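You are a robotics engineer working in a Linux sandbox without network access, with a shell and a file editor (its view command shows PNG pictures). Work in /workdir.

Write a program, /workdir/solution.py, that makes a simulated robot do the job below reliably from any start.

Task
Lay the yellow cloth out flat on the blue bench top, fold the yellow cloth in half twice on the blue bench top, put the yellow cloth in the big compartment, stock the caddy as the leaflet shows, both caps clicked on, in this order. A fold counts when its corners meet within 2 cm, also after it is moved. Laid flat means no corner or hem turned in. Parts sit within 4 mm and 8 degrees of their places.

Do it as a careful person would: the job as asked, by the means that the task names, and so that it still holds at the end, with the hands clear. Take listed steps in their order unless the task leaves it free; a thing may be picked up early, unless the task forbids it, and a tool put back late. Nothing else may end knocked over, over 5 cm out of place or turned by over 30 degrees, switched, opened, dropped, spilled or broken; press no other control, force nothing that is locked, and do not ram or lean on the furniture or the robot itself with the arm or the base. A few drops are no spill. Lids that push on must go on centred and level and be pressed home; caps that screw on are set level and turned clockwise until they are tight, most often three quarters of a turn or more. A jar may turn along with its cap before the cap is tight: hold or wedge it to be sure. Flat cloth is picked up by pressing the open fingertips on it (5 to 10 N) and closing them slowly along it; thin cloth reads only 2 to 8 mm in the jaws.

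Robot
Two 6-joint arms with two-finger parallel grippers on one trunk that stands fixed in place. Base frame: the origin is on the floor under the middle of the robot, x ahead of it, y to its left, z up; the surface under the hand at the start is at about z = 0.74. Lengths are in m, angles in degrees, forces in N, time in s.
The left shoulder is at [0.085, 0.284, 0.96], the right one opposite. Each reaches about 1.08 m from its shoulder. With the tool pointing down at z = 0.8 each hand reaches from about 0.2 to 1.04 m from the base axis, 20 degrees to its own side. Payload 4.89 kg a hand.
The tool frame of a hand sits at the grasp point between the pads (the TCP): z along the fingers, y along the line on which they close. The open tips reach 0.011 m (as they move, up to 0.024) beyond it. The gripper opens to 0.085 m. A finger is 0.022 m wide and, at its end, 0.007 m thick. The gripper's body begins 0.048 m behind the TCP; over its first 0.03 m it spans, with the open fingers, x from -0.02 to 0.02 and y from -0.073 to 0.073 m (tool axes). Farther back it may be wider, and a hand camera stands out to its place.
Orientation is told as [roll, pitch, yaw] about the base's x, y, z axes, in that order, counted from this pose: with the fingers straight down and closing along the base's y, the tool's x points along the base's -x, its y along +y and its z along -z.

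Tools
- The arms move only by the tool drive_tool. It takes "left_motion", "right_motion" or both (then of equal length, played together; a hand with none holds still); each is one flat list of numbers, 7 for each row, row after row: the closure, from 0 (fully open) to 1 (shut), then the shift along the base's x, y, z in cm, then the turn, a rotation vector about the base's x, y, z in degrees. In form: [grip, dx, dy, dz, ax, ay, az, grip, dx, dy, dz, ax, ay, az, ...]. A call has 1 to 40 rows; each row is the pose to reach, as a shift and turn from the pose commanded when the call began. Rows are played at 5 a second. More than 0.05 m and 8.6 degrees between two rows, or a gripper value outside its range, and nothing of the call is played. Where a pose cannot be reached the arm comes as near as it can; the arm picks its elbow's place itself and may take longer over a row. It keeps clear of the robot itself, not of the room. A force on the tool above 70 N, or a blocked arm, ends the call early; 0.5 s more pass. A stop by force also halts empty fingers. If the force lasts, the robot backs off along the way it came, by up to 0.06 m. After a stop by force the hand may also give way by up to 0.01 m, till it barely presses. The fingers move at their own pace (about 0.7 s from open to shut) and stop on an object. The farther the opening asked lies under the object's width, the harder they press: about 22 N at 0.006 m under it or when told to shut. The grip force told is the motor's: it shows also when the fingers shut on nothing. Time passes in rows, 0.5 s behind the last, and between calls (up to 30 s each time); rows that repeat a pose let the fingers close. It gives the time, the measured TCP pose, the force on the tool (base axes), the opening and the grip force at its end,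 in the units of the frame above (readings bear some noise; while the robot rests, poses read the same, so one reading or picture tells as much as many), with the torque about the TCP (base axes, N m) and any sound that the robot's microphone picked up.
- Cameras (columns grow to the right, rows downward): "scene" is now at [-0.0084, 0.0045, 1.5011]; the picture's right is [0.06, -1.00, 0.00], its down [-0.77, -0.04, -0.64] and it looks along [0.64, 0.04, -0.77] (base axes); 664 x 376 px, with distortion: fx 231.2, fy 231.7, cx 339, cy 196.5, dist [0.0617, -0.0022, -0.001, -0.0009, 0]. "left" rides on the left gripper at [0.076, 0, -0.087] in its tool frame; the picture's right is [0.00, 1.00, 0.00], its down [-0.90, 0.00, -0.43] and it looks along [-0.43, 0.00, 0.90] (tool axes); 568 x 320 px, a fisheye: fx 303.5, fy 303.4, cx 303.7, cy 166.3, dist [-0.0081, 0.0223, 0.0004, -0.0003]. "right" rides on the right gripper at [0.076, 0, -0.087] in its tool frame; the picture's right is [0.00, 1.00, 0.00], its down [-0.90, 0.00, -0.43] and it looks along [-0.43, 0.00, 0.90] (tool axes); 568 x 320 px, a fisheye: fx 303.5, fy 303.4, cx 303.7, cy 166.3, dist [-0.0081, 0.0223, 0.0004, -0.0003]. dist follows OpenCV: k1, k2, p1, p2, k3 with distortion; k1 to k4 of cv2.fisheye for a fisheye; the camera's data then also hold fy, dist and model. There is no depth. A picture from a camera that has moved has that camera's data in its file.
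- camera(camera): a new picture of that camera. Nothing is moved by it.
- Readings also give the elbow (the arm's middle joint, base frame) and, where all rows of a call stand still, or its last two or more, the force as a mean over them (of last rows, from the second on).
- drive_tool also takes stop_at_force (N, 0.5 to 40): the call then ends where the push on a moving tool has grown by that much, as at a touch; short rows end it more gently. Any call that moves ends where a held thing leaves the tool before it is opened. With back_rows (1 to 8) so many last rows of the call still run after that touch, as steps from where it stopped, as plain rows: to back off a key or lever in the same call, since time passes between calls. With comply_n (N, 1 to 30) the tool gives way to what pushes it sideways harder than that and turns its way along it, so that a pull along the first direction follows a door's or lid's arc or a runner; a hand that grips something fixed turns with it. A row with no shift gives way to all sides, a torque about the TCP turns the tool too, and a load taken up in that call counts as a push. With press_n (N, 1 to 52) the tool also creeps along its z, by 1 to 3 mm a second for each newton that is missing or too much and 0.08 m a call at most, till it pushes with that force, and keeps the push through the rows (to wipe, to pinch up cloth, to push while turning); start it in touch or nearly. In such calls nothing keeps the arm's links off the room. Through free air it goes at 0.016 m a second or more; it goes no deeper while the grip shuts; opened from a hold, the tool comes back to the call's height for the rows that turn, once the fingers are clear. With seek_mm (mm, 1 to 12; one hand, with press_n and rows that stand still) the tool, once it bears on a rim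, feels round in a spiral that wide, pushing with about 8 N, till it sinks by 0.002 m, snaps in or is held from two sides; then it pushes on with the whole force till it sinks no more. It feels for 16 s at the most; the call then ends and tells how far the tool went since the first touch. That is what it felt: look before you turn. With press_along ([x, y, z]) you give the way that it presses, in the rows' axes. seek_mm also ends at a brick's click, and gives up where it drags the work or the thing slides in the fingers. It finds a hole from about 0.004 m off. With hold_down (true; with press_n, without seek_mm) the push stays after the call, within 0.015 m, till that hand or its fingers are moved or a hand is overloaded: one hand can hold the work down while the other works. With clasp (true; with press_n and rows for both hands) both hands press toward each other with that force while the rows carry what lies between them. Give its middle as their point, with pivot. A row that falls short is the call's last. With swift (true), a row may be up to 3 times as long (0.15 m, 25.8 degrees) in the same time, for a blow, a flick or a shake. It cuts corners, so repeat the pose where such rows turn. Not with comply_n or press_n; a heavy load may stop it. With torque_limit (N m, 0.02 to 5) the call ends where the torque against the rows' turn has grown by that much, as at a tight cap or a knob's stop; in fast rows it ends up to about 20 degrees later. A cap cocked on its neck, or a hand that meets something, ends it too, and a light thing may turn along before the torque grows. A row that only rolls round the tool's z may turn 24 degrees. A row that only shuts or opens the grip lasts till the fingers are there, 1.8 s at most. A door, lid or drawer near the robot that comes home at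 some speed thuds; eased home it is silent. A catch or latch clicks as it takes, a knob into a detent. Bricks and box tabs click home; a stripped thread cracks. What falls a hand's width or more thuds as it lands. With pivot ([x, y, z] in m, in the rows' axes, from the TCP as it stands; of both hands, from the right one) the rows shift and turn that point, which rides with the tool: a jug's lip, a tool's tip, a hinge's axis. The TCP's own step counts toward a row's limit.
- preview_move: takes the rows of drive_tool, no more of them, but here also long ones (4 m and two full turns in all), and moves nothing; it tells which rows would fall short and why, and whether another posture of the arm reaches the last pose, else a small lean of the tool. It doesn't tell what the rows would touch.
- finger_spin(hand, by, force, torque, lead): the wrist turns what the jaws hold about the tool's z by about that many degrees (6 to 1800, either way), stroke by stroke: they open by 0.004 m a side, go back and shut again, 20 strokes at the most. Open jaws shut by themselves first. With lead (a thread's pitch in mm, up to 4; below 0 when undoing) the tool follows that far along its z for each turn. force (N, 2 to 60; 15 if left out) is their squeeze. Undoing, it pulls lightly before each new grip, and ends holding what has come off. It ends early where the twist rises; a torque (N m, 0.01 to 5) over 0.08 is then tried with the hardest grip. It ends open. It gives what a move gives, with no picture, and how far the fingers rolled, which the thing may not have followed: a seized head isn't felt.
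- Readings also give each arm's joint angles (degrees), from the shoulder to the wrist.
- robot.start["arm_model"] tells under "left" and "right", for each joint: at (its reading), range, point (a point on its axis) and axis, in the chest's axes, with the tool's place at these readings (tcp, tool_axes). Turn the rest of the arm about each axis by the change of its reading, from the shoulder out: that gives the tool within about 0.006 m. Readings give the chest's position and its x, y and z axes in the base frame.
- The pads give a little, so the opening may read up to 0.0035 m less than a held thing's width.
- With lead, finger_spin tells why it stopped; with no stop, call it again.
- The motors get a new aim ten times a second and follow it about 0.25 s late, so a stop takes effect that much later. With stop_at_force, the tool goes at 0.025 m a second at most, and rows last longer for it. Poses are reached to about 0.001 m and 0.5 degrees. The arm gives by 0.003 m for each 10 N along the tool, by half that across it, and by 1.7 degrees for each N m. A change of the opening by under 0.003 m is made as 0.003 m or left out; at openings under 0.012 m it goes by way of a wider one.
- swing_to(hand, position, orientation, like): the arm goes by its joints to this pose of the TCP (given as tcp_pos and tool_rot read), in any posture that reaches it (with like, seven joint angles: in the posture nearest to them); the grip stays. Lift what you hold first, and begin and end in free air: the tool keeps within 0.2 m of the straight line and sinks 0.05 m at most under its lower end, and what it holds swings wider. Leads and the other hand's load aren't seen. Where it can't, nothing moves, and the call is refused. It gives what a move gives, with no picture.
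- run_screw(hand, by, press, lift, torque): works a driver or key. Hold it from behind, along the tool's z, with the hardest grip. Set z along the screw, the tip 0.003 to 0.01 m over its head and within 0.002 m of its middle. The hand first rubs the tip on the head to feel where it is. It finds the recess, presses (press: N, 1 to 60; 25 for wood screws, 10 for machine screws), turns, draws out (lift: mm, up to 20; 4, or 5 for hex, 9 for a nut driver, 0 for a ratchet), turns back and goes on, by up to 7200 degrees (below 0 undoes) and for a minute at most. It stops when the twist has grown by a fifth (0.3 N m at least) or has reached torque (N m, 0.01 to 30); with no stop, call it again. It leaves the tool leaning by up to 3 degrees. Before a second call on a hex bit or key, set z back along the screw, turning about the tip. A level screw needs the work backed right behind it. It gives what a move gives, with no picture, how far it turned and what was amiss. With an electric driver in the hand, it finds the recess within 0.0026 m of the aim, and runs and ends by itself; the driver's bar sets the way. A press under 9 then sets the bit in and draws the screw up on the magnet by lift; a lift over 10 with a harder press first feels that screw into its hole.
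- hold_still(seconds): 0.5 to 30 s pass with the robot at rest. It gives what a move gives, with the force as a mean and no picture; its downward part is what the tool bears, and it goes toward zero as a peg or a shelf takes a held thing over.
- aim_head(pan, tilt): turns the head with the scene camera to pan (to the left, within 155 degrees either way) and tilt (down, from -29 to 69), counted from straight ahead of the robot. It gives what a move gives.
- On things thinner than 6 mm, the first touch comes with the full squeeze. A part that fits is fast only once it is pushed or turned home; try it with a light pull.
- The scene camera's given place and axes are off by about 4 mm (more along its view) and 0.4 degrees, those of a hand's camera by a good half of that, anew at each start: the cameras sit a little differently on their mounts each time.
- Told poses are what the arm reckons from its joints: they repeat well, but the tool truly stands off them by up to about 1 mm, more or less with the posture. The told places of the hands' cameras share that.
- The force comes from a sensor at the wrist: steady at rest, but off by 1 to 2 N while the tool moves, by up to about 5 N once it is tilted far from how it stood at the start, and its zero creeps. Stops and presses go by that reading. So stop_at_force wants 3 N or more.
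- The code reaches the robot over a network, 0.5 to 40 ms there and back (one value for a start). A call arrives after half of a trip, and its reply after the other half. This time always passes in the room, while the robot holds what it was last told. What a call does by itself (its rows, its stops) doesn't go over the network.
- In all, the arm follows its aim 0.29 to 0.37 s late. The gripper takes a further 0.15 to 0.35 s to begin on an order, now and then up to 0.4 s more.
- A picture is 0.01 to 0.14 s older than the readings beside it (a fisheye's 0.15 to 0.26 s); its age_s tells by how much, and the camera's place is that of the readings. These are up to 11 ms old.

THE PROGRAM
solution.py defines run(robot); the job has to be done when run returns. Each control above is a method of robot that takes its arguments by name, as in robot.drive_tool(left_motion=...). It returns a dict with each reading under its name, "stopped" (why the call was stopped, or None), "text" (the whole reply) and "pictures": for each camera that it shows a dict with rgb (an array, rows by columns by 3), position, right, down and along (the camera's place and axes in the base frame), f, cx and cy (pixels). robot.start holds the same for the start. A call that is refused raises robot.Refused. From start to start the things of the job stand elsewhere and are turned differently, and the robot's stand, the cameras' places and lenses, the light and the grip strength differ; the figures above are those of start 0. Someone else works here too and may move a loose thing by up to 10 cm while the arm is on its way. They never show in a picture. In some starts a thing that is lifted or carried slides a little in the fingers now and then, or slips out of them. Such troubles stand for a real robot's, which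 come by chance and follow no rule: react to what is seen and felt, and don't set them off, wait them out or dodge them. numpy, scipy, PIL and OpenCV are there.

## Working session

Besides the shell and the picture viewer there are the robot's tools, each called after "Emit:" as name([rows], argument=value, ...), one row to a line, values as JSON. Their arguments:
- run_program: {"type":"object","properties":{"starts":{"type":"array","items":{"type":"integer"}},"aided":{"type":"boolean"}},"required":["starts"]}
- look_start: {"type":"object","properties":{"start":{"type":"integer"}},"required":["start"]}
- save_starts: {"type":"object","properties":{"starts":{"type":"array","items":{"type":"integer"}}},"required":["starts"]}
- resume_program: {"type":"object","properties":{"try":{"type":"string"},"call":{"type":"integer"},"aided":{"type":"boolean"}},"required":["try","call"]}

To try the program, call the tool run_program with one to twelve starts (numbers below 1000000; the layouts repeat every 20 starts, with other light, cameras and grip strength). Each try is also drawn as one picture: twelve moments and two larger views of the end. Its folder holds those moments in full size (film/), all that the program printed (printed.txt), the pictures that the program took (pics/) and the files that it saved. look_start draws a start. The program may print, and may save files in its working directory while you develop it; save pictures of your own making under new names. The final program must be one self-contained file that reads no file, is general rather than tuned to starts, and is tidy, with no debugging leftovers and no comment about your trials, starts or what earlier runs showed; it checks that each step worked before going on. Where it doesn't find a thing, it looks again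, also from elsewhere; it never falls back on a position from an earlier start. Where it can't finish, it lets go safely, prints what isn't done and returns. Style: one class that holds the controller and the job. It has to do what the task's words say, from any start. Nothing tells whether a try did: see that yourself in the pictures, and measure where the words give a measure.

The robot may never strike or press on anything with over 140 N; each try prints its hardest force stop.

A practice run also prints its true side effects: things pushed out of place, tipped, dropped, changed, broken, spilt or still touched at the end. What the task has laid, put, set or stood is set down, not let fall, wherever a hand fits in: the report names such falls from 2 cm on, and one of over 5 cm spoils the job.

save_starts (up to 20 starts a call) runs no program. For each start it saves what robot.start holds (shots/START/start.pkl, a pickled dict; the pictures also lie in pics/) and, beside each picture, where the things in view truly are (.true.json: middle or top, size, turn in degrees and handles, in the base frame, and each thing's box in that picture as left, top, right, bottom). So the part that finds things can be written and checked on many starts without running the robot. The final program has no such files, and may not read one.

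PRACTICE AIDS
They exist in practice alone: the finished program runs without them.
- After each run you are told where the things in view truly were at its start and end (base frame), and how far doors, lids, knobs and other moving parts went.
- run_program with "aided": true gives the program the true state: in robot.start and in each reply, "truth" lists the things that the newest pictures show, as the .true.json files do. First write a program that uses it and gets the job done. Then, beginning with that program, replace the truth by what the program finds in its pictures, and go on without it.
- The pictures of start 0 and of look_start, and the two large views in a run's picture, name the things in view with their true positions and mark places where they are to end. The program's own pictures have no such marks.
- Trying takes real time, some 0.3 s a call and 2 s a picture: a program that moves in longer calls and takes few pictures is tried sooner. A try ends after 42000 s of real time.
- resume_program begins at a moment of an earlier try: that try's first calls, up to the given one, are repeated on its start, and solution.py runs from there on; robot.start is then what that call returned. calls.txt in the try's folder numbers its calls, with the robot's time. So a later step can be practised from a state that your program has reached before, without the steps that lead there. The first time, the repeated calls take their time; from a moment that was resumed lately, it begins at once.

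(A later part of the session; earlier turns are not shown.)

```bash
cd /workdir && cat src/50_cloth*
```

```text
    # ------------------------------------------------------------ looking at the cloth

    def spot_cloth(self, view):
        """The cloth's middle and breadth, roughly, in one picture."""
        mask = cloth_mask(from_above(view, self.free_grid, BENCH_Z + 0.005), self.free_grid.step)
        if mask.sum() * self.free_grid.step ** 2 < 0.003:
            return None
        points = self.free_grid.xy[mask]
        return (points.min(0) + points.max(0)) / 2, float(np.ptp(points, axis=0).max())

    def search_cloth(self):
        """Look for the cloth with the head, then with each hand."""
        self.park(*HANDS)
        found = self.spot_cloth(self.look("scene"))
        for hand, x in itertools.product(HANDS[::-1], (0.45, 0.7)):
            found = found or self.spot_cloth(self.view_from(hand, np.array([x, 0.25 * SIDE[hand]]), 0.4))
        return found

    def view_cloth(self, aside):
        """A picture from straight above, a little to one side, with the left hand out of the way."""
        centre, breadth = self.cloth_at
        height = float(np.clip(1.6 * breadth, SURVEY_HEIGHT, 0.5))
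        rot = leaned(yawed(-90), way(90), CAMERA_TILT)
        pos = xyz(centre + height * np.array([aside, -0.21]), BENCH_Z + height) - rot.apply(CAMERA_AT)
        goals = {"right": (pos, within_reach("right", pos, rot), 0.0)}
        if self.pos["left"][1] < centre[1] + 0.35:
            goals["left"] = np.array([0.45, centre[1] + 0.45, 1.05]), yawed(0), 0.0
        self.travel(goals, 0.9)
        return self.look("right")

    def survey_cloth(self):
        """The cloth as two pictures show it; looks again from elsewhere if it isn't where it was left."""
        for _ in range(4):
            self.cloth_at = self.cloth_at or self.search_cloth()
            if self.cloth_at is None:
                return None
            first, (centre, breadth) = self.view_cloth(-0.16), self.cloth_at
            self.cloth_at = self.spot_cloth(first)
            if self.cloth_at and abs(self.cloth_at[0][1] - centre[1]) + (self.cloth_at[1] - breadth) / 2 < 0.045:
                cloth = see_cloth([first, self.view_cloth(0.16)], self.cloth_at[0])
                if cloth:
                    return cloth
        return None

    def choose_zone(self):
        """The middle of a free piece of bench, near the robot, to lay the cloth on."""
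        grid = self.free_grid
        self.free = ndimage.binary_closing(self.free, iterations=3)
        for pose in self.parts.values():
            self.free &= np.linalg.norm(grid.xy - pose[0][:2], axis=-1) > 0.04
        overhung = self.free | np.roll(self.free, -round(0.03 / grid.step), 0)
        margin = ndimage.distance_transform_cdt(np.pad(overhung, 1))[1:-1, 1:-1] * grid.step - CLOTH / 2
        worth = np.minimum(margin, 0.085) - 0.25 * np.linalg.norm(grid.xy, axis=-1)
        best = np.unravel_index(np.argmax(worth), grid.shape)
        self.zone = grid.xy[best]
        self.bench_edge = grid.xy[np.flatnonzero(~self.free[:best[0], best[1]]).max(initial=0), best[1], 0] + 0.014
        self.feel_edge()
        return margin[best] > 0

    def feel_edge(self):
        """Find the bench's near edge more exactly, by touching it with the right hand's shut fingers."""
        start = np.array([self.bench_edge - 0.036, -0.16, BENCH_Z + TIP - 0.008])
        self.travel({"right": (start + 0.02 * UP, yawed(0), 1.0)}, 0.9)
        if self.move("right", start, step=0.004, stop_at_force=4):
            self.move("right", start + [0.04, 0, 0], step=0.0013, stop_at_force=3)
            if self.reading["stopped"]:
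                self.bench_edge = self.measured("right")[0][0] + 0.011
        self.follow({"right": (start,)}, {"right": (start + 0.08 * UP,)}, step=0.02)

    # ------------------------------------------------------------ handling the cloth

    def tip_of(self, hand):
        return self.pos[hand] - TIP * self.rot[hand].apply(UP)

    def has_cloth(self, hand):
        return self.grip[hand] == 1.0 and self.gap(hand) > 0.0007

    def pinch_turns(self, grasps, turn=0.0, gather=0.0):
        """For {hand: (spot, closing direction, opening)}, rotations that keep the hands clear, also when they have
        slid together by a length and after a turn."""
        obstacles, choices, middle = self.obstacles(), {}, np.mean([spot for spot, _, _ in grasps.values()], 0)
        for hand, (spot, closing, opening) in grasps.items():
            tip, choices[hand] = xyz(spot, self.floor_at(spot) + 0.004), []
            near = obstacles[np.linalg.norm(obstacles[:, :2] - spot, axis=1) < 0.25]
            for flip, pitch in itertools.product((-90, 90), (0, -6, 6, -12, 12, -20, 20, -27, 27)):
                wanted = yawed(heading(closing) + flip) * pitched(pitch)
                pos, rot = tips_at(hand, tip, wanted)
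                wrist = wrap(heading(closing) + flip - arm_heading(hand, pos))
                cost = (pitch / 25) ** 2 + math.degrees((rot * wanted.inv()).magnitude()) / 8 + abs(wrist) / 1000
                if max(abs(wrist), abs(wrist + turn)) < 150 and (
                        len(near) == 0 or hand_clearance(near, pos, rot, opening) > 0.006):
                    choices[hand].append((cost, pos + xyz(gather * unit(middle - spot), 0), rot, opening))
        best = (3.0, None)
        for chosen in itertools.product(*choices.values()):
            cost = sum(choice[0] for choice in chosen)
            if len(chosen) == 2 and cost < best[0]:
                room = min(hand_clearance(hand_points(*a[1:], 4), *b[1:]) for a, b in (chosen, chosen[::-1]))
                cost += 40 * max(0.034 - room, 0) + 3 * (room < 0.009)
            if cost < best[0]:
                best = cost, {hand: choice[2] for hand, choice in zip(grasps, chosen)}
        return best[1]

    def pinch_pose(self, grasp, rot, up, layers, gap=None):
        """The pose of a hand over its grasp. At a side of several layers it leans, so that the outer finger
        sweeps the bench while the inner one stays where it pins them."""
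        spot, outward, opening = grasp
        floor, gap = self.floor_at(spot) + up, gap or opening
        if not layers:
            return xyz(spot, floor) + TIP * rot.apply(UP), rot
        lean = leaned(yawed(0), -outward, math.degrees(math.atan2(layers * (CLOTH_THICK + 0.0003), opening)))
        pin = xyz(spot - outward * opening / 2, floor + layers * CLOTH_THICK)
        return pin + lean.apply(xyz(outward * gap / 2, 0) + tip_reach(gap) * rot.apply(UP)), lean * rot

    def closing_rows(self, hand, grasp, rot, layers, slide):
        """Rows that shut a hand from where it stands: step by step on several layers, else after a slide."""
        opening = grasp[2]
        if not layers:
            steps = [(opening, share) for share in ((0, 0, 0, 0.5, 1, 1) if slide.any() else (0, 0))] + [(0, 1)] * 2
            return [(closure(gap), self.pos[hand] + share * slide, rot) for gap, share in steps]
        gaps = np.linspace(opening, 0.0145, math.floor((opening - 0.0145) / 0.0032) + 1)
        asked = [opening] * 2 + list(np.repeat(gaps[1:], 2)) + [0] * 4
        reached = [opening] * 2 + list(np.linspace(opening, gaps[-1], 2 * len(gaps) - 1)) + [0.01, 0.006, 0.006]
        return [(closure(ask), *self.pinch_pose(grasp, rot, 0, layers, gap)) for ask, gap in zip(asked, reached)]

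    def pinch(self, grasps, rots, unmoved=None, gather=0.0, layers=0):
        """Press the open hands on the cloth, slide them together by a length, shut them and lift them a little.

        With a survey given, the hands shut only if the cloth still lies as surveyed."""
        middle = np.mean([spot for spot, _, _ in grasps.values()], 0)

        def station(hands, up, opening=True):
            return {hand: (*self.pinch_pose(grasps[hand], rots[hand], up, layers), closure(grasps[hand][2]) if opening else None)
                    for hand in hands}

        if not self.travel(station(grasps, 0.05), 0.9):
            return False
        empty = list(grasps)
        for attempt in range(2):
            self.follow(station(empty, 0.015), step=0.02)
            if not self.follow(station(empty, 0.0025 if layers else 0.004), step=0.005):
                break
            if unmoved and not attempt and any(has_moved(unmoved, self.look(hand), grasps[hand][0]) for hand in empty):
                break
            self.drive({hand: self.closing_rows(hand, grasps[hand], rots[hand], layers, xyz(gather * unit(middle - grasps[hand][0]), 0))
                        for hand in empty}, press_n=7 + 2 * attempt, press_along=[0, 0, -1])
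            self.follow({hand: (self.tip_of(hand) + 0.025 * UP + TIP * rots[hand].apply(UP), rots[hand]) for hand in empty},
                        step=0.012)
            empty = [hand for hand in grasps if not self.has_cloth(hand)]
            if not empty:
                return True
            self.follow(station(empty, 0.025))
        self.follow(station(grasps, 0.01, opening=False), step=0.012)
        self.let_go(grasps)
        return False

    def let_go(self, hands, opening=0.04):
        """Open the hands and lift them clear; cloth that is still held up is first brought down on the free bench."""
        tips = {hand: self.tip_of(hand) for hand in hands}
        if any(self.has_cloth(hand) and (tip[2] > BENCH_Z + 0.04 or tip[0] < self.bench_edge + 0.03) for hand, tip in tips.items()):
            shift = xyz(self.zone - np.mean(list(tips.values()), 0)[:2], 0)
            self.carry(*({hand: tips_at(hand, xyz(tip + share * shift, max(tip[2], 0.9)), self.rot[hand])
                          for hand, tip in tips.items()} for share in (0, 1)))
            self.carry({hand: tips_at(hand, xyz(self.tip_of(hand), BENCH_Z + 0.015), self.rot[hand]) for hand in hands})
        self.open_and_leave(hands, opening)

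    def open_and_leave(self, hands, opening, onward=(0, 0)):
        self.follow({hand: (None, None, closure(opening)) for hand in hands})
        self.follow(*({hand: tips_at(hand, self.tip_of(hand) + xyz(onward, up), self.rot[hand]) for hand in hands}
                      for up in (0.01, 0.06)), step=0.015)

    def carry(self, *stations, step=0.03):
        """Follow stations with the cloth; if a hand loses it on the way, go on with the other."""
        for station in [None] + [stations[-1]] * 2:
            if self.follow(*(stations if station is None else [station]), step=step):
                return True
            if max(np.linalg.norm(self.force(hand)) for hand in stations[0]) > 15:
                break
        return False

    def swing_cloth(self, middle, line, height):
        """Lift the held cloth and take both hands, as one, to a middle, with the left toward a heading."""
        tips, rots = {hand: self.tip_of(hand) for hand in HANDS}, dict(self.rot)
        start = (tips["left"] + tips["right"]) / 2
        turn = wrap(line - heading(tips["left"] - tips["right"]))
        stations = []
        for share in np.linspace(0, 1, 5):
            z = min(height, start[2] + 0.13 + 1.5 * share * (height - start[2]))
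            centre, rot = xyz(start + share * (xyz(middle, 0) - start), z), yawed(share * turn)
            stations.append({hand: tips_at(hand, centre + xyz(rot.apply(tips[hand] - start), 0), rot * rots[hand])
                             for hand in HANDS})
        return self.carry(*stations), {hand: yawed(turn) * rots[hand] for hand in HANDS}

    def pull_taut(self):
        """Draw the hands apart till the cloth between them is straight."""
        line = unit(self.tip_of("left") - self.tip_of("right"))
        more = line * (0.37 - dist(self.tip_of("left"), self.tip_of("right"))) / 2
        self.follow({hand: (self.pos[hand] + SIDE[hand] * more,) for hand in HANDS}, step=0.0013, stop_at_force=3)
        tension = max((self.force("right") - self.force("left")) @ line / 2, 0)
        self.follow({hand: (self.pos[hand] - SIDE[hand] * line * (0.001 + 0.0005 * tension),) for hand in HANDS})

    def lay_down(self, stations, step):
        """Lower the hanging cloth while drawing it forward, so that it trails flat behind the hands."""
        return self.carry(stations[0]) and self.carry(*stations[1:], step=step)

    def over_edge(self, end):
        """Where the cloth waits, still over the bench, before it is drawn over the near edge to a place."""
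        return np.array([self.bench_edge + 0.12, end[1]])

    def edge_stations(self, ends, rots, forward, height):
        """The way out past the bench's near edge, down, and on to the hands' ends; the edge smooths what trails over it.
        Where the left wrist would meet the right arm out there, the hands lean more and keep to the left."""
        back = np.mean([end[0] for end in ends.values()]) - self.bench_edge
        for lean, aside in ((10, 0.0), (30, 0.0), (30, 0.015), (30, 0.03), (30, 0.05), (30, 0.075)):
            out = (back + 0.06, height, lean), (back + 0.06, 0.04, 30), (back, 0.018, 30)
            if self.can_follow(lay_stations(ends, rots, forward, out, aside - 0.008)):
                break
        onward = (max(back - 0.15, 0.015), 0.015, 0), (0, 0.013, 0)
        return lay_stations(ends, rots, forward, out, aside) + lay_stations(ends, rots, forward, onward)

    def pair_ends(self, middle, line):
        half = way(line) * dist(self.tip_of("left")[:2], self.tip_of("right")[:2]) / 2
        return {hand: middle + SIDE[hand] * half for hand in HANDS}

    # ------------------------------------------------------------ laying the cloth flat

    def point_grasp(self, cloth, corner):
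        """A pinch across a pointed place, short of its tip, where both fingers find cloth."""
        closing = across(corner.inward)
        for depth in np.arange(0.016 + 0.014 * (corner.odds > 0.2), 0.045, 0.002):
            spot = corner.at + depth * corner.inward
            if read_map(cloth.grid, cloth.mask, [spot + 0.024 * closing, spot - 0.024 * closing]).min() > 0.5:
                return spot, closing, 0.045
        return corner.at + 0.028 * corner.inward, closing, 0.06

    def hem_grasp(self, cloth, corner, other, outward):
        """A pinch across a straight piece of hem, near a corner but clear of its tip; None if there is no such piece."""
        line = unit(other - corner)
        along, out = (cloth.edge - corner) @ line, (cloth.edge - corner) @ outward
        for inset in np.arange(0.03, 0.075, 0.006):
            hem = out[(np.abs(out) < 0.04) & (np.abs(along - inset) < 0.011)]
            if len(hem) and np.ptp(hem) < 0.006:
                return corner + inset * line + (hem.max() - 0.015) * outward, outward, 0.04
        return None

    def cloth_holds(self, cloth, tried, crosswise):
        """Ways to hold the cloth with both hands: their worth, the grasps, the side's outward direction, if it is a hem.

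        Of a cloth that is nearly spread, the hem is preferred that is likely to be turned, as the sides next to it are short."""
        sides = []
        if cloth.quad and cloth.spread > 0.72:
< truncated lines 252-260 >
...worth = (a.odds + 0.06 + 0.3 * is_side) * (b.odds + 0.06 + 0.3 * is_side) * (1 + 2 * hem ** 2)
            worth *= 0.15 + math.exp(-((CLOTH - apart) / 0.05) ** 2) if cloth.spread > 0.6 else min(apart, 0.24)
            worth *= (0.05 if apart > 1.05 * CLOTH else 1) * (1 + 0.3 * line[1] + 0.1 * line[0])
            worth *= 4 ** -(hem * outward @ self.laid_toward) * (0.1 + line[0] ** 2 if crosswise else 1)
            if is_side and cloth.spread > 0.93:
                worth *= math.exp((CLOTH - cloth.quad.sides[[side - 1, side - 3]].min()) / 0.006)
            worth *= 0.4 ** sum(dist(corner.at, spot) < 0.04 for corner in (a, b) for spot in tried)
            grasps = [self.hem_grasp(cloth, one.at, other.at, outward) for one, other in ((a, b), (b, a))]
            true_hem = hem > 0.9 and abs(apart / CLOTH - 0.97) < 0.06 and min(a.odds, b.odds) > 0.25
            if all(grasps) and (true_hem or is_side and hem > 0.7 and 0.8 < apart / CLOTH < 1.06):
                yield worth * (10 if cloth.spread > 0.72 else 1.5), grasps, outward, True
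            elif not is_side:
                yield worth, [self.point_grasp(cloth, corner) for corner in (a, b)], outward, False

    def choose_hold(self, cloth, tried, crosswise):
        """The best hold within reach: grasps, rotations, which way to lay the cloth the same side up, and if it is a hem.

        A hold that is crosswise to the last one opens the folds which that one kept."""
        holds = sorted(self.cloth_holds(cloth, tried, crosswise), key=lambda hold: -hold[0])
        for _, (left, right), outward, by_hem in holds[:10]:
            grasps, turn = {"left": left, "right": right}, wrap(90 - heading(left[0] - right[0]))
            on_bench = read_map(self.free_grid, self.free, [left[0], right[0]]).min() > 0.5
            rots = on_bench and self.pinch_turns(grasps, turn, 0.0 if by_hem else GATHER)
            if rots and self.can_follow(self.route({hand: self.pinch_pose(grasps[hand], rots[hand], 0, 0) for hand in HANDS}, 0.9)):
                return grasps, rots, way(0 if way(heading(outward) + turn)[0] > 0 else 180), by_hem
        return None

    def iron(self, strokes, rots):
        """Press the shut fingertips lightly on the cloth and stroke it out, for {hand: (start, stroke)}."""
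        self.follow(*({hand: (*tips_at(hand, xyz(start, BENCH_Z + up), rots[hand]), 1.0) for hand, (start, _) in strokes.items()}
                      for up in (0.04, 0.03, 0.004)), step=0.012)
        self.drive({hand: [(1.0, self.pos[hand] + share * xyz(stroke, 0), self.rot[hand])
                           for share in (0, 0, 0, 0, 0.25, 0.5, 0.75, 1)] for hand, (_, stroke) in strokes.items()},
                   press_n=4, press_along=[0, 0, -1])
        self.follow({hand: (self.pos[hand] + 0.06 * UP,) for hand in strokes}, step=0.02)

    def iron_corner(self, cloth, corner, blunt):
        """Stroke out a curled corner with the right hand."""
        outward = unit(corner - cloth.centre)
        start = corner - (blunt + 0.014) * outward
        rots = self.pinch_turns({"right": (start, outward, 0.0)})
        if rots and self.travel({"right": (*tips_at("right", xyz(start, BENCH_Z + 0.05), rots["right"]), 1.0)}, 0.9):
            self.iron({"right": (start, (blunt + 0.018) * outward)}, rots)

    def spread_out(self, forward, by_hem):
        """Hang the pinched cloth between the hands and lay it on the free piece of bench, the held side leading."""
        path = LAY_BY_HEM if by_hem else LAY_BY_POINTS
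        back, up, _ = path[0]
        end = self.zone + forward * (CLOTH / 2 - HEM_BITE)
        lifted, rots = self.swing_cloth(self.over_edge(end) if forward[0] > 0 else end - back * forward, 90, BENCH_Z + up)
        if lifted and all(map(self.has_cloth, HANDS)):
            self.pull_taut()
        ends = self.pair_ends(end, 90)
        if forward[0] < 0:
            stations = lay_stations(ends, rots, forward, path)
        elif all(map(self.has_cloth, HANDS)):
            stations = self.edge_stations(ends, rots, forward, up) + lay_stations(ends, rots, forward, path[-1:])
        else:
            stations = lay_stations(ends, rots, forward, ((end[0] - self.over_edge(end)[0], up, 0),) + path[-2:])
        laid = lifted and self.lay_down(stations, 0.02)
        self.let_go(HANDS, 0.045)
        if laid and by_hem:
            self.iron({hand: (self.tip_of(hand)[:2] + 0.008 * forward, 0.042 * forward + [0, 0.004 * SIDE[hand]])
                       for hand in HANDS}, dict(self.rot))
        self.cloth_at, self.laid_toward = (self.zone, CLOTH + 0.03), forward

    def shake_out(self, cloth, tried):
        """Lift the cloth by one place with one hand and draw it out on the free piece of bench."""
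        corners = sorted(cloth.corners, key=lambda corner: sum(dist(corner.at, spot) < 0.04 for spot in tried) - corner.odds)
        for corner in corners:
            hand = "right" if corner.at[1] < self.zone[1] + 0.3 else "left"
            grasps = {hand: self.point_grasp(cloth, corner)}
            rots = self.pinch_turns(grasps)
            if rots:
                break
        else:
            return
        tried.append(corner.at)
        if self.pinch(grasps, rots):
            self.carry({hand: tips_at(hand, xyz(self.tip_of(hand), BENCH_Z + 0.46), rots[hand])})
            self.lay_down(lay_stations({hand: self.zone - [0.13, 0]}, rots, way(180), LAY_BY_ONE_POINT), 0.02)
            self.let_go([hand])
            self.cloth_at, self.laid_toward = (self.zone + [0.05, 0], 0.4), np.zeros(2)
            tried.clear()

    def lay_flat(self):
        """Spread the cloth again and again till it lies flat; gives its survey."""
        tried, widest, stalls, by_hems, ironed = [], 0.0, 0, 0, False
        for _ in range(LAYS):
            cloth = self.survey_cloth()
            if cloth is None or (self.zone is None and not self.choose_zone()):
                return None
            if is_flat(cloth, max(by_hems - 1, 0)):
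                return cloth
            ironed = bool(curled_corners(cloth)) and not ironed
            if ironed:
                for corner in curled_corners(cloth):
                    self.iron_corner(cloth, *corner)
                continue
            crosswise = cloth.spread < min(widest + 0.03, 0.93)
            stalls = 0 if cloth.spread > min(widest + 0.06, 0.72) else stalls + 1
            widest = max(widest, cloth.spread)
            plan = self.choose_hold(cloth, tried, crosswise) if stalls < 3 else None
            if plan is None:
                self.shake_out(cloth, tried)
                widest, stalls = 0.0, 0
            elif self.pinch(*plan[:2], gather=0.0 if plan[3] else GATHER):
                self.spread_out(*plan[2:])
                by_hems += plan[3]
                tried.clear()
            else:
                tried += [spot for spot, _, _ in plan[0].values()]
        return None

    # ------------------------------------------------------------ folding and stowing the cloth

    def overhang_spot(self):
        """Where the halved cloth's open corner is to overhang, so that the scooping hand keeps clear of the parts."""
        obstacles = self.obstacles()
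        for aside in (0.11, 0.09, 0.07, 0.05):
            hem = np.array([self.bench_edge - SCOOP_TRACK, self.zone[1] + aside])
            if hand_clearance(obstacles, *scoop_pose(scoop_path(hem)[1], SCOOP_OPENING), SCOOP_OPENING) > 0.012:
                break
        return np.array([self.bench_edge - OVERHANG, hem[1]])

    def fold_once(self, cloth):
        """Lift the cloth by the middles of its left and right side, and draw it on over the bench's edge so that
        the halves lie on each other."""
        corners = corners_from(cloth, way(90))
        middles = corners[:2].mean(0), corners[2:].mean(0)
        line, forward = unit(middles[0] - middles[1]), way(STRIP_HEADING - 90)
        grasps = {hand: (middle - SIDE[hand] * 0.015 * line + 0.001 * across(line), across(line), 0.045)
                  for hand, middle in zip(HANDS, middles)}
        rots = self.pinch_turns(grasps, wrap(STRIP_HEADING - heading(line)))
        if not (rots and self.pinch(grasps, rots, cloth)):
            return
        end, height = self.overhang_spot() - CLOTH / 2 * way(STRIP_HEADING) + TRAIL * forward, CLOTH / 2 + 0.03
        lifted, rots = self.swing_cloth(self.over_edge(end), STRIP_HEADING, BENCH_Z + height)
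        if lifted and all(map(self.has_cloth, HANDS)) and self.lay_down(
                self.edge_stations(self.pair_ends(end, STRIP_HEADING), rots, forward, height), 0.012):
            self.open_and_leave(HANDS, 0.026, 0.025 * forward)
        else:
            self.let_go(HANDS)
        self.cloth_at = end - 0.06 * forward, CLOTH

    def scoop(self, hem):
        """Take both layers of an overhanging corner by their faces; tells if the right hand has them."""
        path = [{"right": (*scoop_pose(tip, SCOOP_OPENING), closure(SCOOP_OPENING))} for tip in scoop_path(hem)]
        if not (self.travel(path[0], 0.9) and self.follow(*path[1:], step=0.005, stop_at_force=8)):
            return False
        self.follow(*({"right": (*scoop_pose(scoop_path(hem)[-1], max(gap, 0.006)), closure(gap))}
                      for gap in (0.07, 0.058, 0.046, 0.035, 0.025, 0.015, 0.015, 0, 0)), step=0.02)
        return self.gap("right") > 1.6 * CLOTH_THICK

    def unscoop(self, hem):
        path = scoop_path(hem)
        self.follow({"right": scoop_pose(path[-1], 0.006)},
                    *({"right": (*scoop_pose(tip, 0.04), closure(0.04))} for tip in (path[-1], path[-1], path[0])), step=0.01)

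    def fold_again(self, cloth):
        """Take the halved cloth by both corners of its left end, and lay them on those of its right end."""
        crease = corners_from(cloth, way(90))[[0, 3]]
        outward = unit(crease[0] - crease[1])
        near = across(outward)
        ends = {hand: [reach_of(cloth, crease.mean(0) + inset * near, side * outward, 0.008) for side in (1, -1)]
                for hand, inset in (("left", 0.016), ("right", 0.105))}
        hem = crossing(ends["right"][0], near, np.array([self.bench_edge - SCOOP_TRACK, 0]), way(90))
        grasps = {"left": (ends["left"][0] + (END_OPENING / 2 - END_BITE) * outward, outward, END_OPENING)}
        rots = {hand: yawed(heading(outward) + 90 * SIDE[hand]) for hand in HANDS}
        self.travel({"left": (xyz(crease[0] + [0.06, 0.2], 1.0), rots["left"])}, 1.0)
        scooped = self.scoop(hem)
        starts = {"right": self.tip_of("right")[:2]}
        upright = tips_at("right", xyz(starts["right"] - 0.013 * outward - 0.003 * near, BENCH_Z + 0.012), leaned(rots["right"], -near, 4))
        if not (scooped and self.follow({"right": upright}) and self.pinch(grasps, rots, layers=2)):
            self.park("left")
            self.unscoop(hem)
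            return
        starts["left"] = self.tip_of("left")[:2]
        stations = [{} for _ in FOLD_ARC]
        for hand, (end, goal) in ends.items():
            length = dist(end, goal) - 2 * (end - starts[hand]) @ outward + (0.0 if hand == "left" else -0.006)
            for station, (share, up, roll, lean) in zip(stations, FOLD_ARC):
                rot = leaned(rots[hand], outward, roll) if hand == "right" else leaned(rots[hand], near, lean)
                tip = xyz(starts[hand] - share * length * outward, BENCH_Z + up + 0.012 * abs(rot.apply([0, 1, 0])[2]))
                station[hand] = tips_at(hand, tip, rot)
        if self.carry(*stations, step=0.012):
            self.open_and_leave(HANDS, 0.024, -0.035 * outward)
        else:
            self.let_go(HANDS)
        self.cloth_at = crease[1] + CLOTH / 4 * (outward + near), 0.2

    def stow(self, cloth):
        """Draw the folded cloth by its outer fold over the caddy's wall into the big compartment.

        It is never hung up, for its inner layers would slide out."""
        corners = corners_from(cloth, way(90))
        facing, lead = unit(corners[:2].sum(0) - corners[2:].sum(0)), across(self.far_side())
        fold, rot = reach_of(cloth, corners.mean(0), facing), yawed(heading(facing) - 90)
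        self.park("right")
        self.travel({"left": (*tips_at("left", xyz(fold, BENCH_Z + 0.03), rot), closure(0.06))}, 0.9)
        start = end_seen(self.look("left"), fold, facing) + (FOLD_OPENING / 2 - next(self.fold_bites)) * facing
        if not self.pinch({"left": (start, facing, FOLD_OPENING)}, {"left": rot}, cloth, layers=4):
            return
        if self.gap("left") < 3.2 * CLOTH_THICK:
            self.move("left", self.pos["left"] - 0.017 * UP, step=0.008)
            self.open_and_leave(["left"], FOLD_OPENING)
            return
        wall, middle = self.caddy[:2] - CADDY_HALF[0] * lead, placed(self.caddy, COMPARTMENT_AT)
        first, last = start - AXLE * facing, wall - (AXLE + 0.06) * lead
        track = bezier(first, first + 0.05 * facing, last - 0.06 * lead, last, count=24)
        ways = np.vstack([unit(track[2:] - track[:-2]), lead])
        bend = track[1:] + AXLE * ways
        heights = np.interp((wall - bend) @ lead, (0.06, 0.14), (CADDY_RIM + 0.035, BENCH_Z + 0.022))
        tips = [*np.c_[bend, heights], xyz(wall + 0.05 * lead, CADDY_RIM + 0.03), xyz(middle - 0.03 * lead, CADDY_RIM + 0.015),
                xyz(middle + 0.04 * lead, CADDY_FLOOR + 0.018), xyz(middle + 0.062 * lead, CADDY_FLOOR + 0.01)]
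        if self.carry(*({"left": tips_at("left", tip, yawed(heading(forward) - 90))}
                        for tip, forward in itertools.zip_longest(tips, ways, fillvalue=lead)), step=0.012):
            self.open_and_leave(["left"], 0.024)
        else:
            self.let_go(["left"])
        self.cloth_at = middle, 0.2

    def is_stowed(self, cloth):
        inside = np.abs(seen_from(self.caddy, cloth.edge) - COMPARTMENT_AT).max() < COMPARTMENT_HALF + 0.008
        return inside and is_quartered(cloth, raised=0.019)

    def work_on(self, cloth, step, was_ready, is_done):
        """Do a step on the cloth, again if it left the cloth as it was; gives the survey that shows it done, or None."""
        for _ in range(4):
            step(cloth)
            cloth = self.survey_cloth()
            if cloth and is_done(cloth):
                return cloth
            if not (cloth and was_ready(cloth)):
                break
        return None

    def put_cloth_away(self):
        """Lay the cloth flat, fold it twice and stow it, from the beginning again if a fold fails; tells if it is done."""
        stages = ((self.fold_once, lambda cloth: is_flat(cloth, LAYS), is_halved), (self.fold_again, is_halved, is_quartered),
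                  (self.stow, is_quartered, self.is_stowed))
        for _ in range(3):
            cloth = self.lay_flat()
            if cloth is None:
                break
            for stage in stages:
                cloth = cloth and self.work_on(cloth, *stage)
            if cloth:
                return True
        return False
```

```bash
cd /workdir && cat src/20_clothvis* && sed -n 245,264p src/50_cloth*
```

```text
# ---------------------------------------------------------------- seeing the cloth

def yellowness(rgb):
    """Above 0 on yellow, about 0 on grey and below 0 on blue, whatever the brightness."""
    r, g, b = np.moveaxis(rgb, -1, 0)
    return (np.minimum(r, g) - b) / (r + g + b + 30)


def is_bench(rgb, blueness=0.055):
    r, g, b = np.moveaxis(rgb, -1, 0)
    return ((b - r) / (r + g + b + 30) > blueness) & (g > r) & (b > 25)


def cloth_mask(rgb, step):
    """The cloth in a picture from above with cells of this size."""
    smooth = cv2.GaussianBlur(rgb, (0, 0), max(0.5, 0.0008 / step))
    yellow = yellowness(smooth)
    hue = smooth[..., 1] / (smooth[..., 0] + 1)
    parts = [m for m in blobs((yellow > 0.17) & (hue > 0.55), 0.0006 / step ** 2) if np.median(hue[m]) > 0.62]
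    if not parts:
        return np.zeros(yellow.shape, bool)
    main = max(parts, key=lambda m: m.sum() * min(np.median(hue[m]) - 0.6, 0.1))
    near = grown(main, max(1, 0.003 / step))
    return ndimage.binary_fill_holes(main | (near & (yellow > 0.09)))


def outline(grid, mask):
    """The mask's outer edge, anticlockwise, with a point every millimetre."""
    found = cv2.findContours(mask.astype(np.uint8), cv2.RETR_EXTERNAL, cv2.CHAIN_APPROX_NONE)[0]
    edge = max(found, key=len)[:, 0, ::-1] * grid.step + grid.corner
    edge = ndimage.gaussian_filter1d(edge, 1.0, axis=0, mode="wrap")
    if np.sum(edge[:, 0] * np.roll(edge[:, 1], -1) - edge[:, 1] * np.roll(edge[:, 0], -1)) < 0:
        edge = edge[::-1]
    edge = np.vstack([edge, edge[:1]])
    run = np.r_[0, np.cumsum(np.linalg.norm(np.diff(edge, axis=0), axis=1))]
    marks = np.arange(0, run[-1], 0.001)
    return np.stack([np.interp(marks, run, edge[:, k]) for k in range(2)], -1)


def fit_line(points):
    """A line through the points: a point on it, its direction (first to last) and the worst miss."""
    middle = points.mean(0)
    direction = np.linalg.eigh((points - middle).T @ (points - middle))[1][:, 1]
    direction = direction * np.sign(direction @ (points[-1] - points[0]) + 1e-12)
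    return middle, direction, float(np.abs((points - middle) @ across(direction)).max())


def crossing(p, u, q, v):
    return p + u * ((q - p) @ across(v)) / (u @ across(v) + 1e-12)


def outline_corners(edge, bare):
    """The pointed places of an outline. bare(points) tells where the cloth is seen to end."""
    count, span = len(edge), 10
    back, forth = unit(np.roll(edge, span, 0) - edge), unit(np.roll(edge, -span, 0) - edge)
    angle = np.degrees(np.arctan2(forth[:, 0] * back[:, 1] - forth[:, 1] * back[:, 0], (back * forth).sum(1))) % 360
    outside = edge + 0.005 * unit((np.roll(edge, -2, 0) - np.roll(edge, 2, 0)) @ [[0, -1], [1, 0]])
    free = bare(outside) > 0.5
    corners = []
    for i in np.flatnonzero((angle < 140) & (angle <= ndimage.minimum_filter1d(angle, 17, mode="wrap"))):
        if free[(i + np.arange(-9, 10)) % count].mean() < 0.75:
            continue
        arms = []
        for side in (1, -1):
            points = edge[(i + side * np.arange(3, 28)) % count]
            length = 9
            while length + 3 < len(points) and fit_line(points[:length + 3])[2] < 0.001 + 0.012 * length / 1000:
                length += 3
            arms.append(fit_line(points[:length])[:2])
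        (p, u), (q, v) = arms
        opening = math.degrees(math.atan2(across(u) @ v, u @ v)) % 360
        tip = crossing(p, u, q, v) if 25 < opening < 155 else edge[i]
        blunt = float(np.linalg.norm(edge[(i + np.arange(-6, 7)) % count] - tip, axis=1).min())
        corners.append(SimpleNamespace(at=tip if blunt < 0.004 else edge[i], inward=unit(u + v), angle=opening))
    return corners


def picture_corners(view, grid):
    """The cloth's mask, where there is none for sure, and its outline's corners, as one picture shows them."""
    mask = cloth_mask(from_above(view, grid), grid.step)
    bare = (read_picture(view.valid, project(view, at_height(grid.xy, BENCH_Z))) > 0.9) & ~mask
    return mask, bare, outline_corners(outline(grid, mask), lambda p: read_map(grid, bare, p)) if mask.any() else []


def sight_lines_meet(first, p, second, q):
    """Where the lines from two cameras to points of the bench come closest, and how close."""
    u, v = unit(xyz(p, BENCH_Z) - first.origin), unit(xyz(q, BENCH_Z) - second.origin)
    s, t = np.linalg.lstsq(np.stack([u, -v], 1), second.origin - first.origin, rcond=None)[0]
    a, b = first.origin + s * u, second.origin + t * v
    return (a + b) / 2, dist(a, b)


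def see_cloth(views, centre):
    """The cloth's footprint and pointed places, with their heights, from two pictures."""
    grid = make_grid(centre, 0.3, 0.001)
    (mask_a, bare_a, corners_a), (mask_b, bare_b, corners_b) = (picture_corners(v, grid) for v in views)
    parts = blobs((mask_a | mask_b) & ~bare_a & ~bare_b, 1500)
    if not parts:
        return None
    pairs = []
    for a, b in itertools.product(corners_a, corners_b):
        point, miss = sight_lines_meet(views[0], a.at, views[1], b.at)
        height = point[2] - BENCH_Z
        if miss < 0.004 and -0.008 < height < 0.06 and a.inward @ b.inward > 0.75:
            pairs.append((miss + 0.05 * abs(height), a, b, point))
    corners, used = [], set()
    for _, a, b, point in sorted(pairs, key=lambda pair: pair[0]):
        if id(a) not in used and id(b) not in used:
            used |= {id(a), id(b)}
            corners.append(SimpleNamespace(at=point[:2], inward=unit(a.inward + b.inward),
                                           odds=true_corner_odds((a.angle + b.angle) / 2, point[2] - BENCH_Z)))
    mask, edge = parts[0], outline(grid, parts[0])
    centre = grid.xy[mask].mean(0)
    for angle in range(0, 360, 30):
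        tip = edge[np.argmax(edge @ way(angle))]
        if all(dist(tip, corner.at) > 0.03 for corner in corners):
            near = grid.xy[mask & (np.linalg.norm(grid.xy - tip, axis=-1) < 0.03)]
            corners.append(SimpleNamespace(at=tip, inward=unit(near.mean(0) - tip), odds=0.0))
    return SimpleNamespace(grid=grid, mask=mask, edge=edge, corners=corners, centre=centre, quad=fit_quad(edge),
                           spread=mask.sum() * (grid.step / CLOTH) ** 2)


def true_corner_odds(angle, height):
    """How likely a pointed place is one of the cloth's own corners: those tend to be sharp and to lie low."""
    return 1 / (1 + math.exp(0.055 * (angle - 90) + 260 * np.clip(height, 0, 0.012) - 1.1))


def fit_quad(edge):
    """Four straight sides for an outline: their corners, anticlockwise, and how far the outline strays from them."""
    corners = cv2.boxPoints(cv2.minAreaRect(np.float32(1000 * edge))).astype(float) / 1000
    if across(corners[1] - corners[0]) @ (corners[2] - corners[1]) < 0:
        corners = corners[::-1]
    for _ in range(2):
        lines = []
        for a, b in zip(corners, np.roll(corners, -1, 0)):
            along, inward = seen_from(np.r_[a, heading(b - a)], edge).T
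            points = edge[(np.abs(along / dist(a, b) - 0.5) < 0.4) & (np.abs(inward) < 0.03)]
            if len(points) < 0.5 * dist(a, b) / 0.001:
                return None
            lines.append(fit_line(points))
        corners = np.array([crossing(*before[:2], *line[:2]) for before, line in zip(lines[-1:] + lines, lines)])
    return SimpleNamespace(corners=corners, sides=np.linalg.norm(np.roll(corners, -1, 0) - corners, axis=1),
                           wavy=max(line[2] for line in lines),
                           blunt=np.linalg.norm(edge - corners[:, None], axis=-1).min(1))


def corners_from(cloth, facing):
    """The corners of the cloth's outline, anticlockwise, beginning with the side that faces a direction."""
    corners = cloth.quad.corners
    return np.roll(corners, -np.argmax(unit(np.roll(corners, -1, 0) - corners) @ across(facing)), 0)


def reach_of(cloth, start, direction, breadth=0.012):
    """Where the cloth ends on a track that leads from a place in a direction."""
    along, aside = seen_from(np.r_[start, heading(direction)], cloth.edge).T
    return start + along[np.abs(aside) < max(breadth, np.abs(aside).min() + 0.004)].max() * direction


def end_seen(view, start, direction):
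    """Where a picture shows the cloth to end on a short track that leads from a place in a direction."""
    track = start + np.arange(-0.02, 0.02, 0.0002)[:, None] * direction
    yellow = yellowness(read_picture(view.rgb, project(view, at_height(track, BENCH_Z + 0.002)))) > 0.1
    return track[np.flatnonzero(yellow).max()] if yellow.any() else start


def is_flat(cloth, retries):
    """Tells if the cloth lies flat, no corner or hem turned in. A tip that stays curled through retries is let pass."""
    quad, leeway = cloth.quad, min(retries, 4)
    return (quad is not None and cloth.spread > 0.992 - 0.003 * leeway
            and quad.sides.min() > CLOTH - 0.007 - 0.001 * leeway and np.ptp(quad.sides) < 0.01 + 0.0005 * leeway
            and quad.blunt.max() < 0.0065 + 0.0013 * leeway and quad.wavy < 0.0045 + 0.0007 * leeway)


def curled_corners(cloth):
    """The corners that a cloth lacks which is otherwise spread: where they should be, and by how much they fall short."""
    quad = cloth.quad
    if quad is None or cloth.spread < 0.95 or quad.sides.min() < CLOTH - 0.015:
        return []
    return [(corner, blunt) for corner, blunt in zip(quad.corners, quad.blunt) if blunt > 0.006]


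def is_halved(cloth):
    """Tells if the outline is that of a cloth folded once; the end that overhangs the bench may droop."""
    quad = cloth.quad
    if quad is None or quad.wavy > 0.014:
        return False
    excess = np.sort(quad.sides) - CLOTH * np.array([0.5, 0.5, 1, 1])
    return -0.02 < excess.min() and excess.max() < 0.017


def is_quartered(cloth, raised=0.0):
    """Tells if the outline is as square and as small as corners that meet leave it; lying raised, it looks larger."""
    quad = cloth.quad
    return (quad is not None and quad.wavy < 0.005 and np.ptp(quad.sides) < 0.013
            and -0.012 < quad.sides.max() / (1 + raised / SURVEY_HEIGHT) - CLOTH / 2 < 0.0085)


def runs_along(cloth, a, b):
    """The share of the straight line between two places that follows the cloth's outline."""
    line = np.linspace(a, b, 20)
    return float((np.linalg.norm(line[:, None] - cloth.edge[::3], axis=-1).min(1) < 0.009).mean())


def has_moved(cloth, view, spot):
    """Tells if a picture shows the cloth's outline near a spot elsewhere than it was."""
    grid = make_grid(spot, 0.08, 0.002)
    top, was = from_above(view, grid, BENCH_Z + 0.003), read_map(cloth.grid, cloth.mask, grid.xy) > 0.5
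    return bool(shrunk(np.where(was, is_bench(top, 0.03), yellowness(top) > 0.17), 3).sum() > 25)

    def cloth_holds(self, cloth, tried, crosswise):
        """Ways to hold the cloth with both hands: their worth, the grasps, the side's outward direction, if it is a hem.

        Of a cloth that is nearly spread, the hem is preferred that is likely to be turned, as the sides next to it are short."""
        sides = []
        if cloth.quad and cloth.spread > 0.72:
            ends = [SimpleNamespace(at=at, odds=max(corner.odds * (dist(corner.at, at) < 0.015) for corner in cloth.corners))
                    for at in cloth.quad.corners]
            sides = [(*pair, k) for k in range(4) for pair in itertools.permutations((ends[k], ends[(k + 1) % 4]))]
        for a, b, side in sides + [(a, b, None) for a, b in itertools.permutations(cloth.corners, 2)]:
            apart, hem, line, is_side = dist(a.at, b.at), runs_along(cloth, a.at, b.at), unit(a.at - b.at), side is not None
            if apart < 0.14 or line[1] < -0.25:
                continue
            outward = across(line) * np.sign(across(line) @ (a.at - cloth.centre))
            worth = (a.odds + 0.06 + 0.3 * is_side) * (b.odds + 0.06 + 0.3 * is_side) * (1 + 2 * hem ** 2)
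            worth *= 0.15 + math.exp(-((CLOTH - apart) / 0.05) ** 2) if cloth.spread > 0.6 else min(apart, 0.24)
            worth *= (0.05 if apart > 1.05 * CLOTH else 1) * (1 + 0.3 * line[1] + 0.1 * line[0])
            worth *= 4 ** -(hem * outward @ self.laid_toward) * (0.1 + line[0] ** 2 if crosswise else 1)
            if is_side and cloth.spread > 0.93:
```

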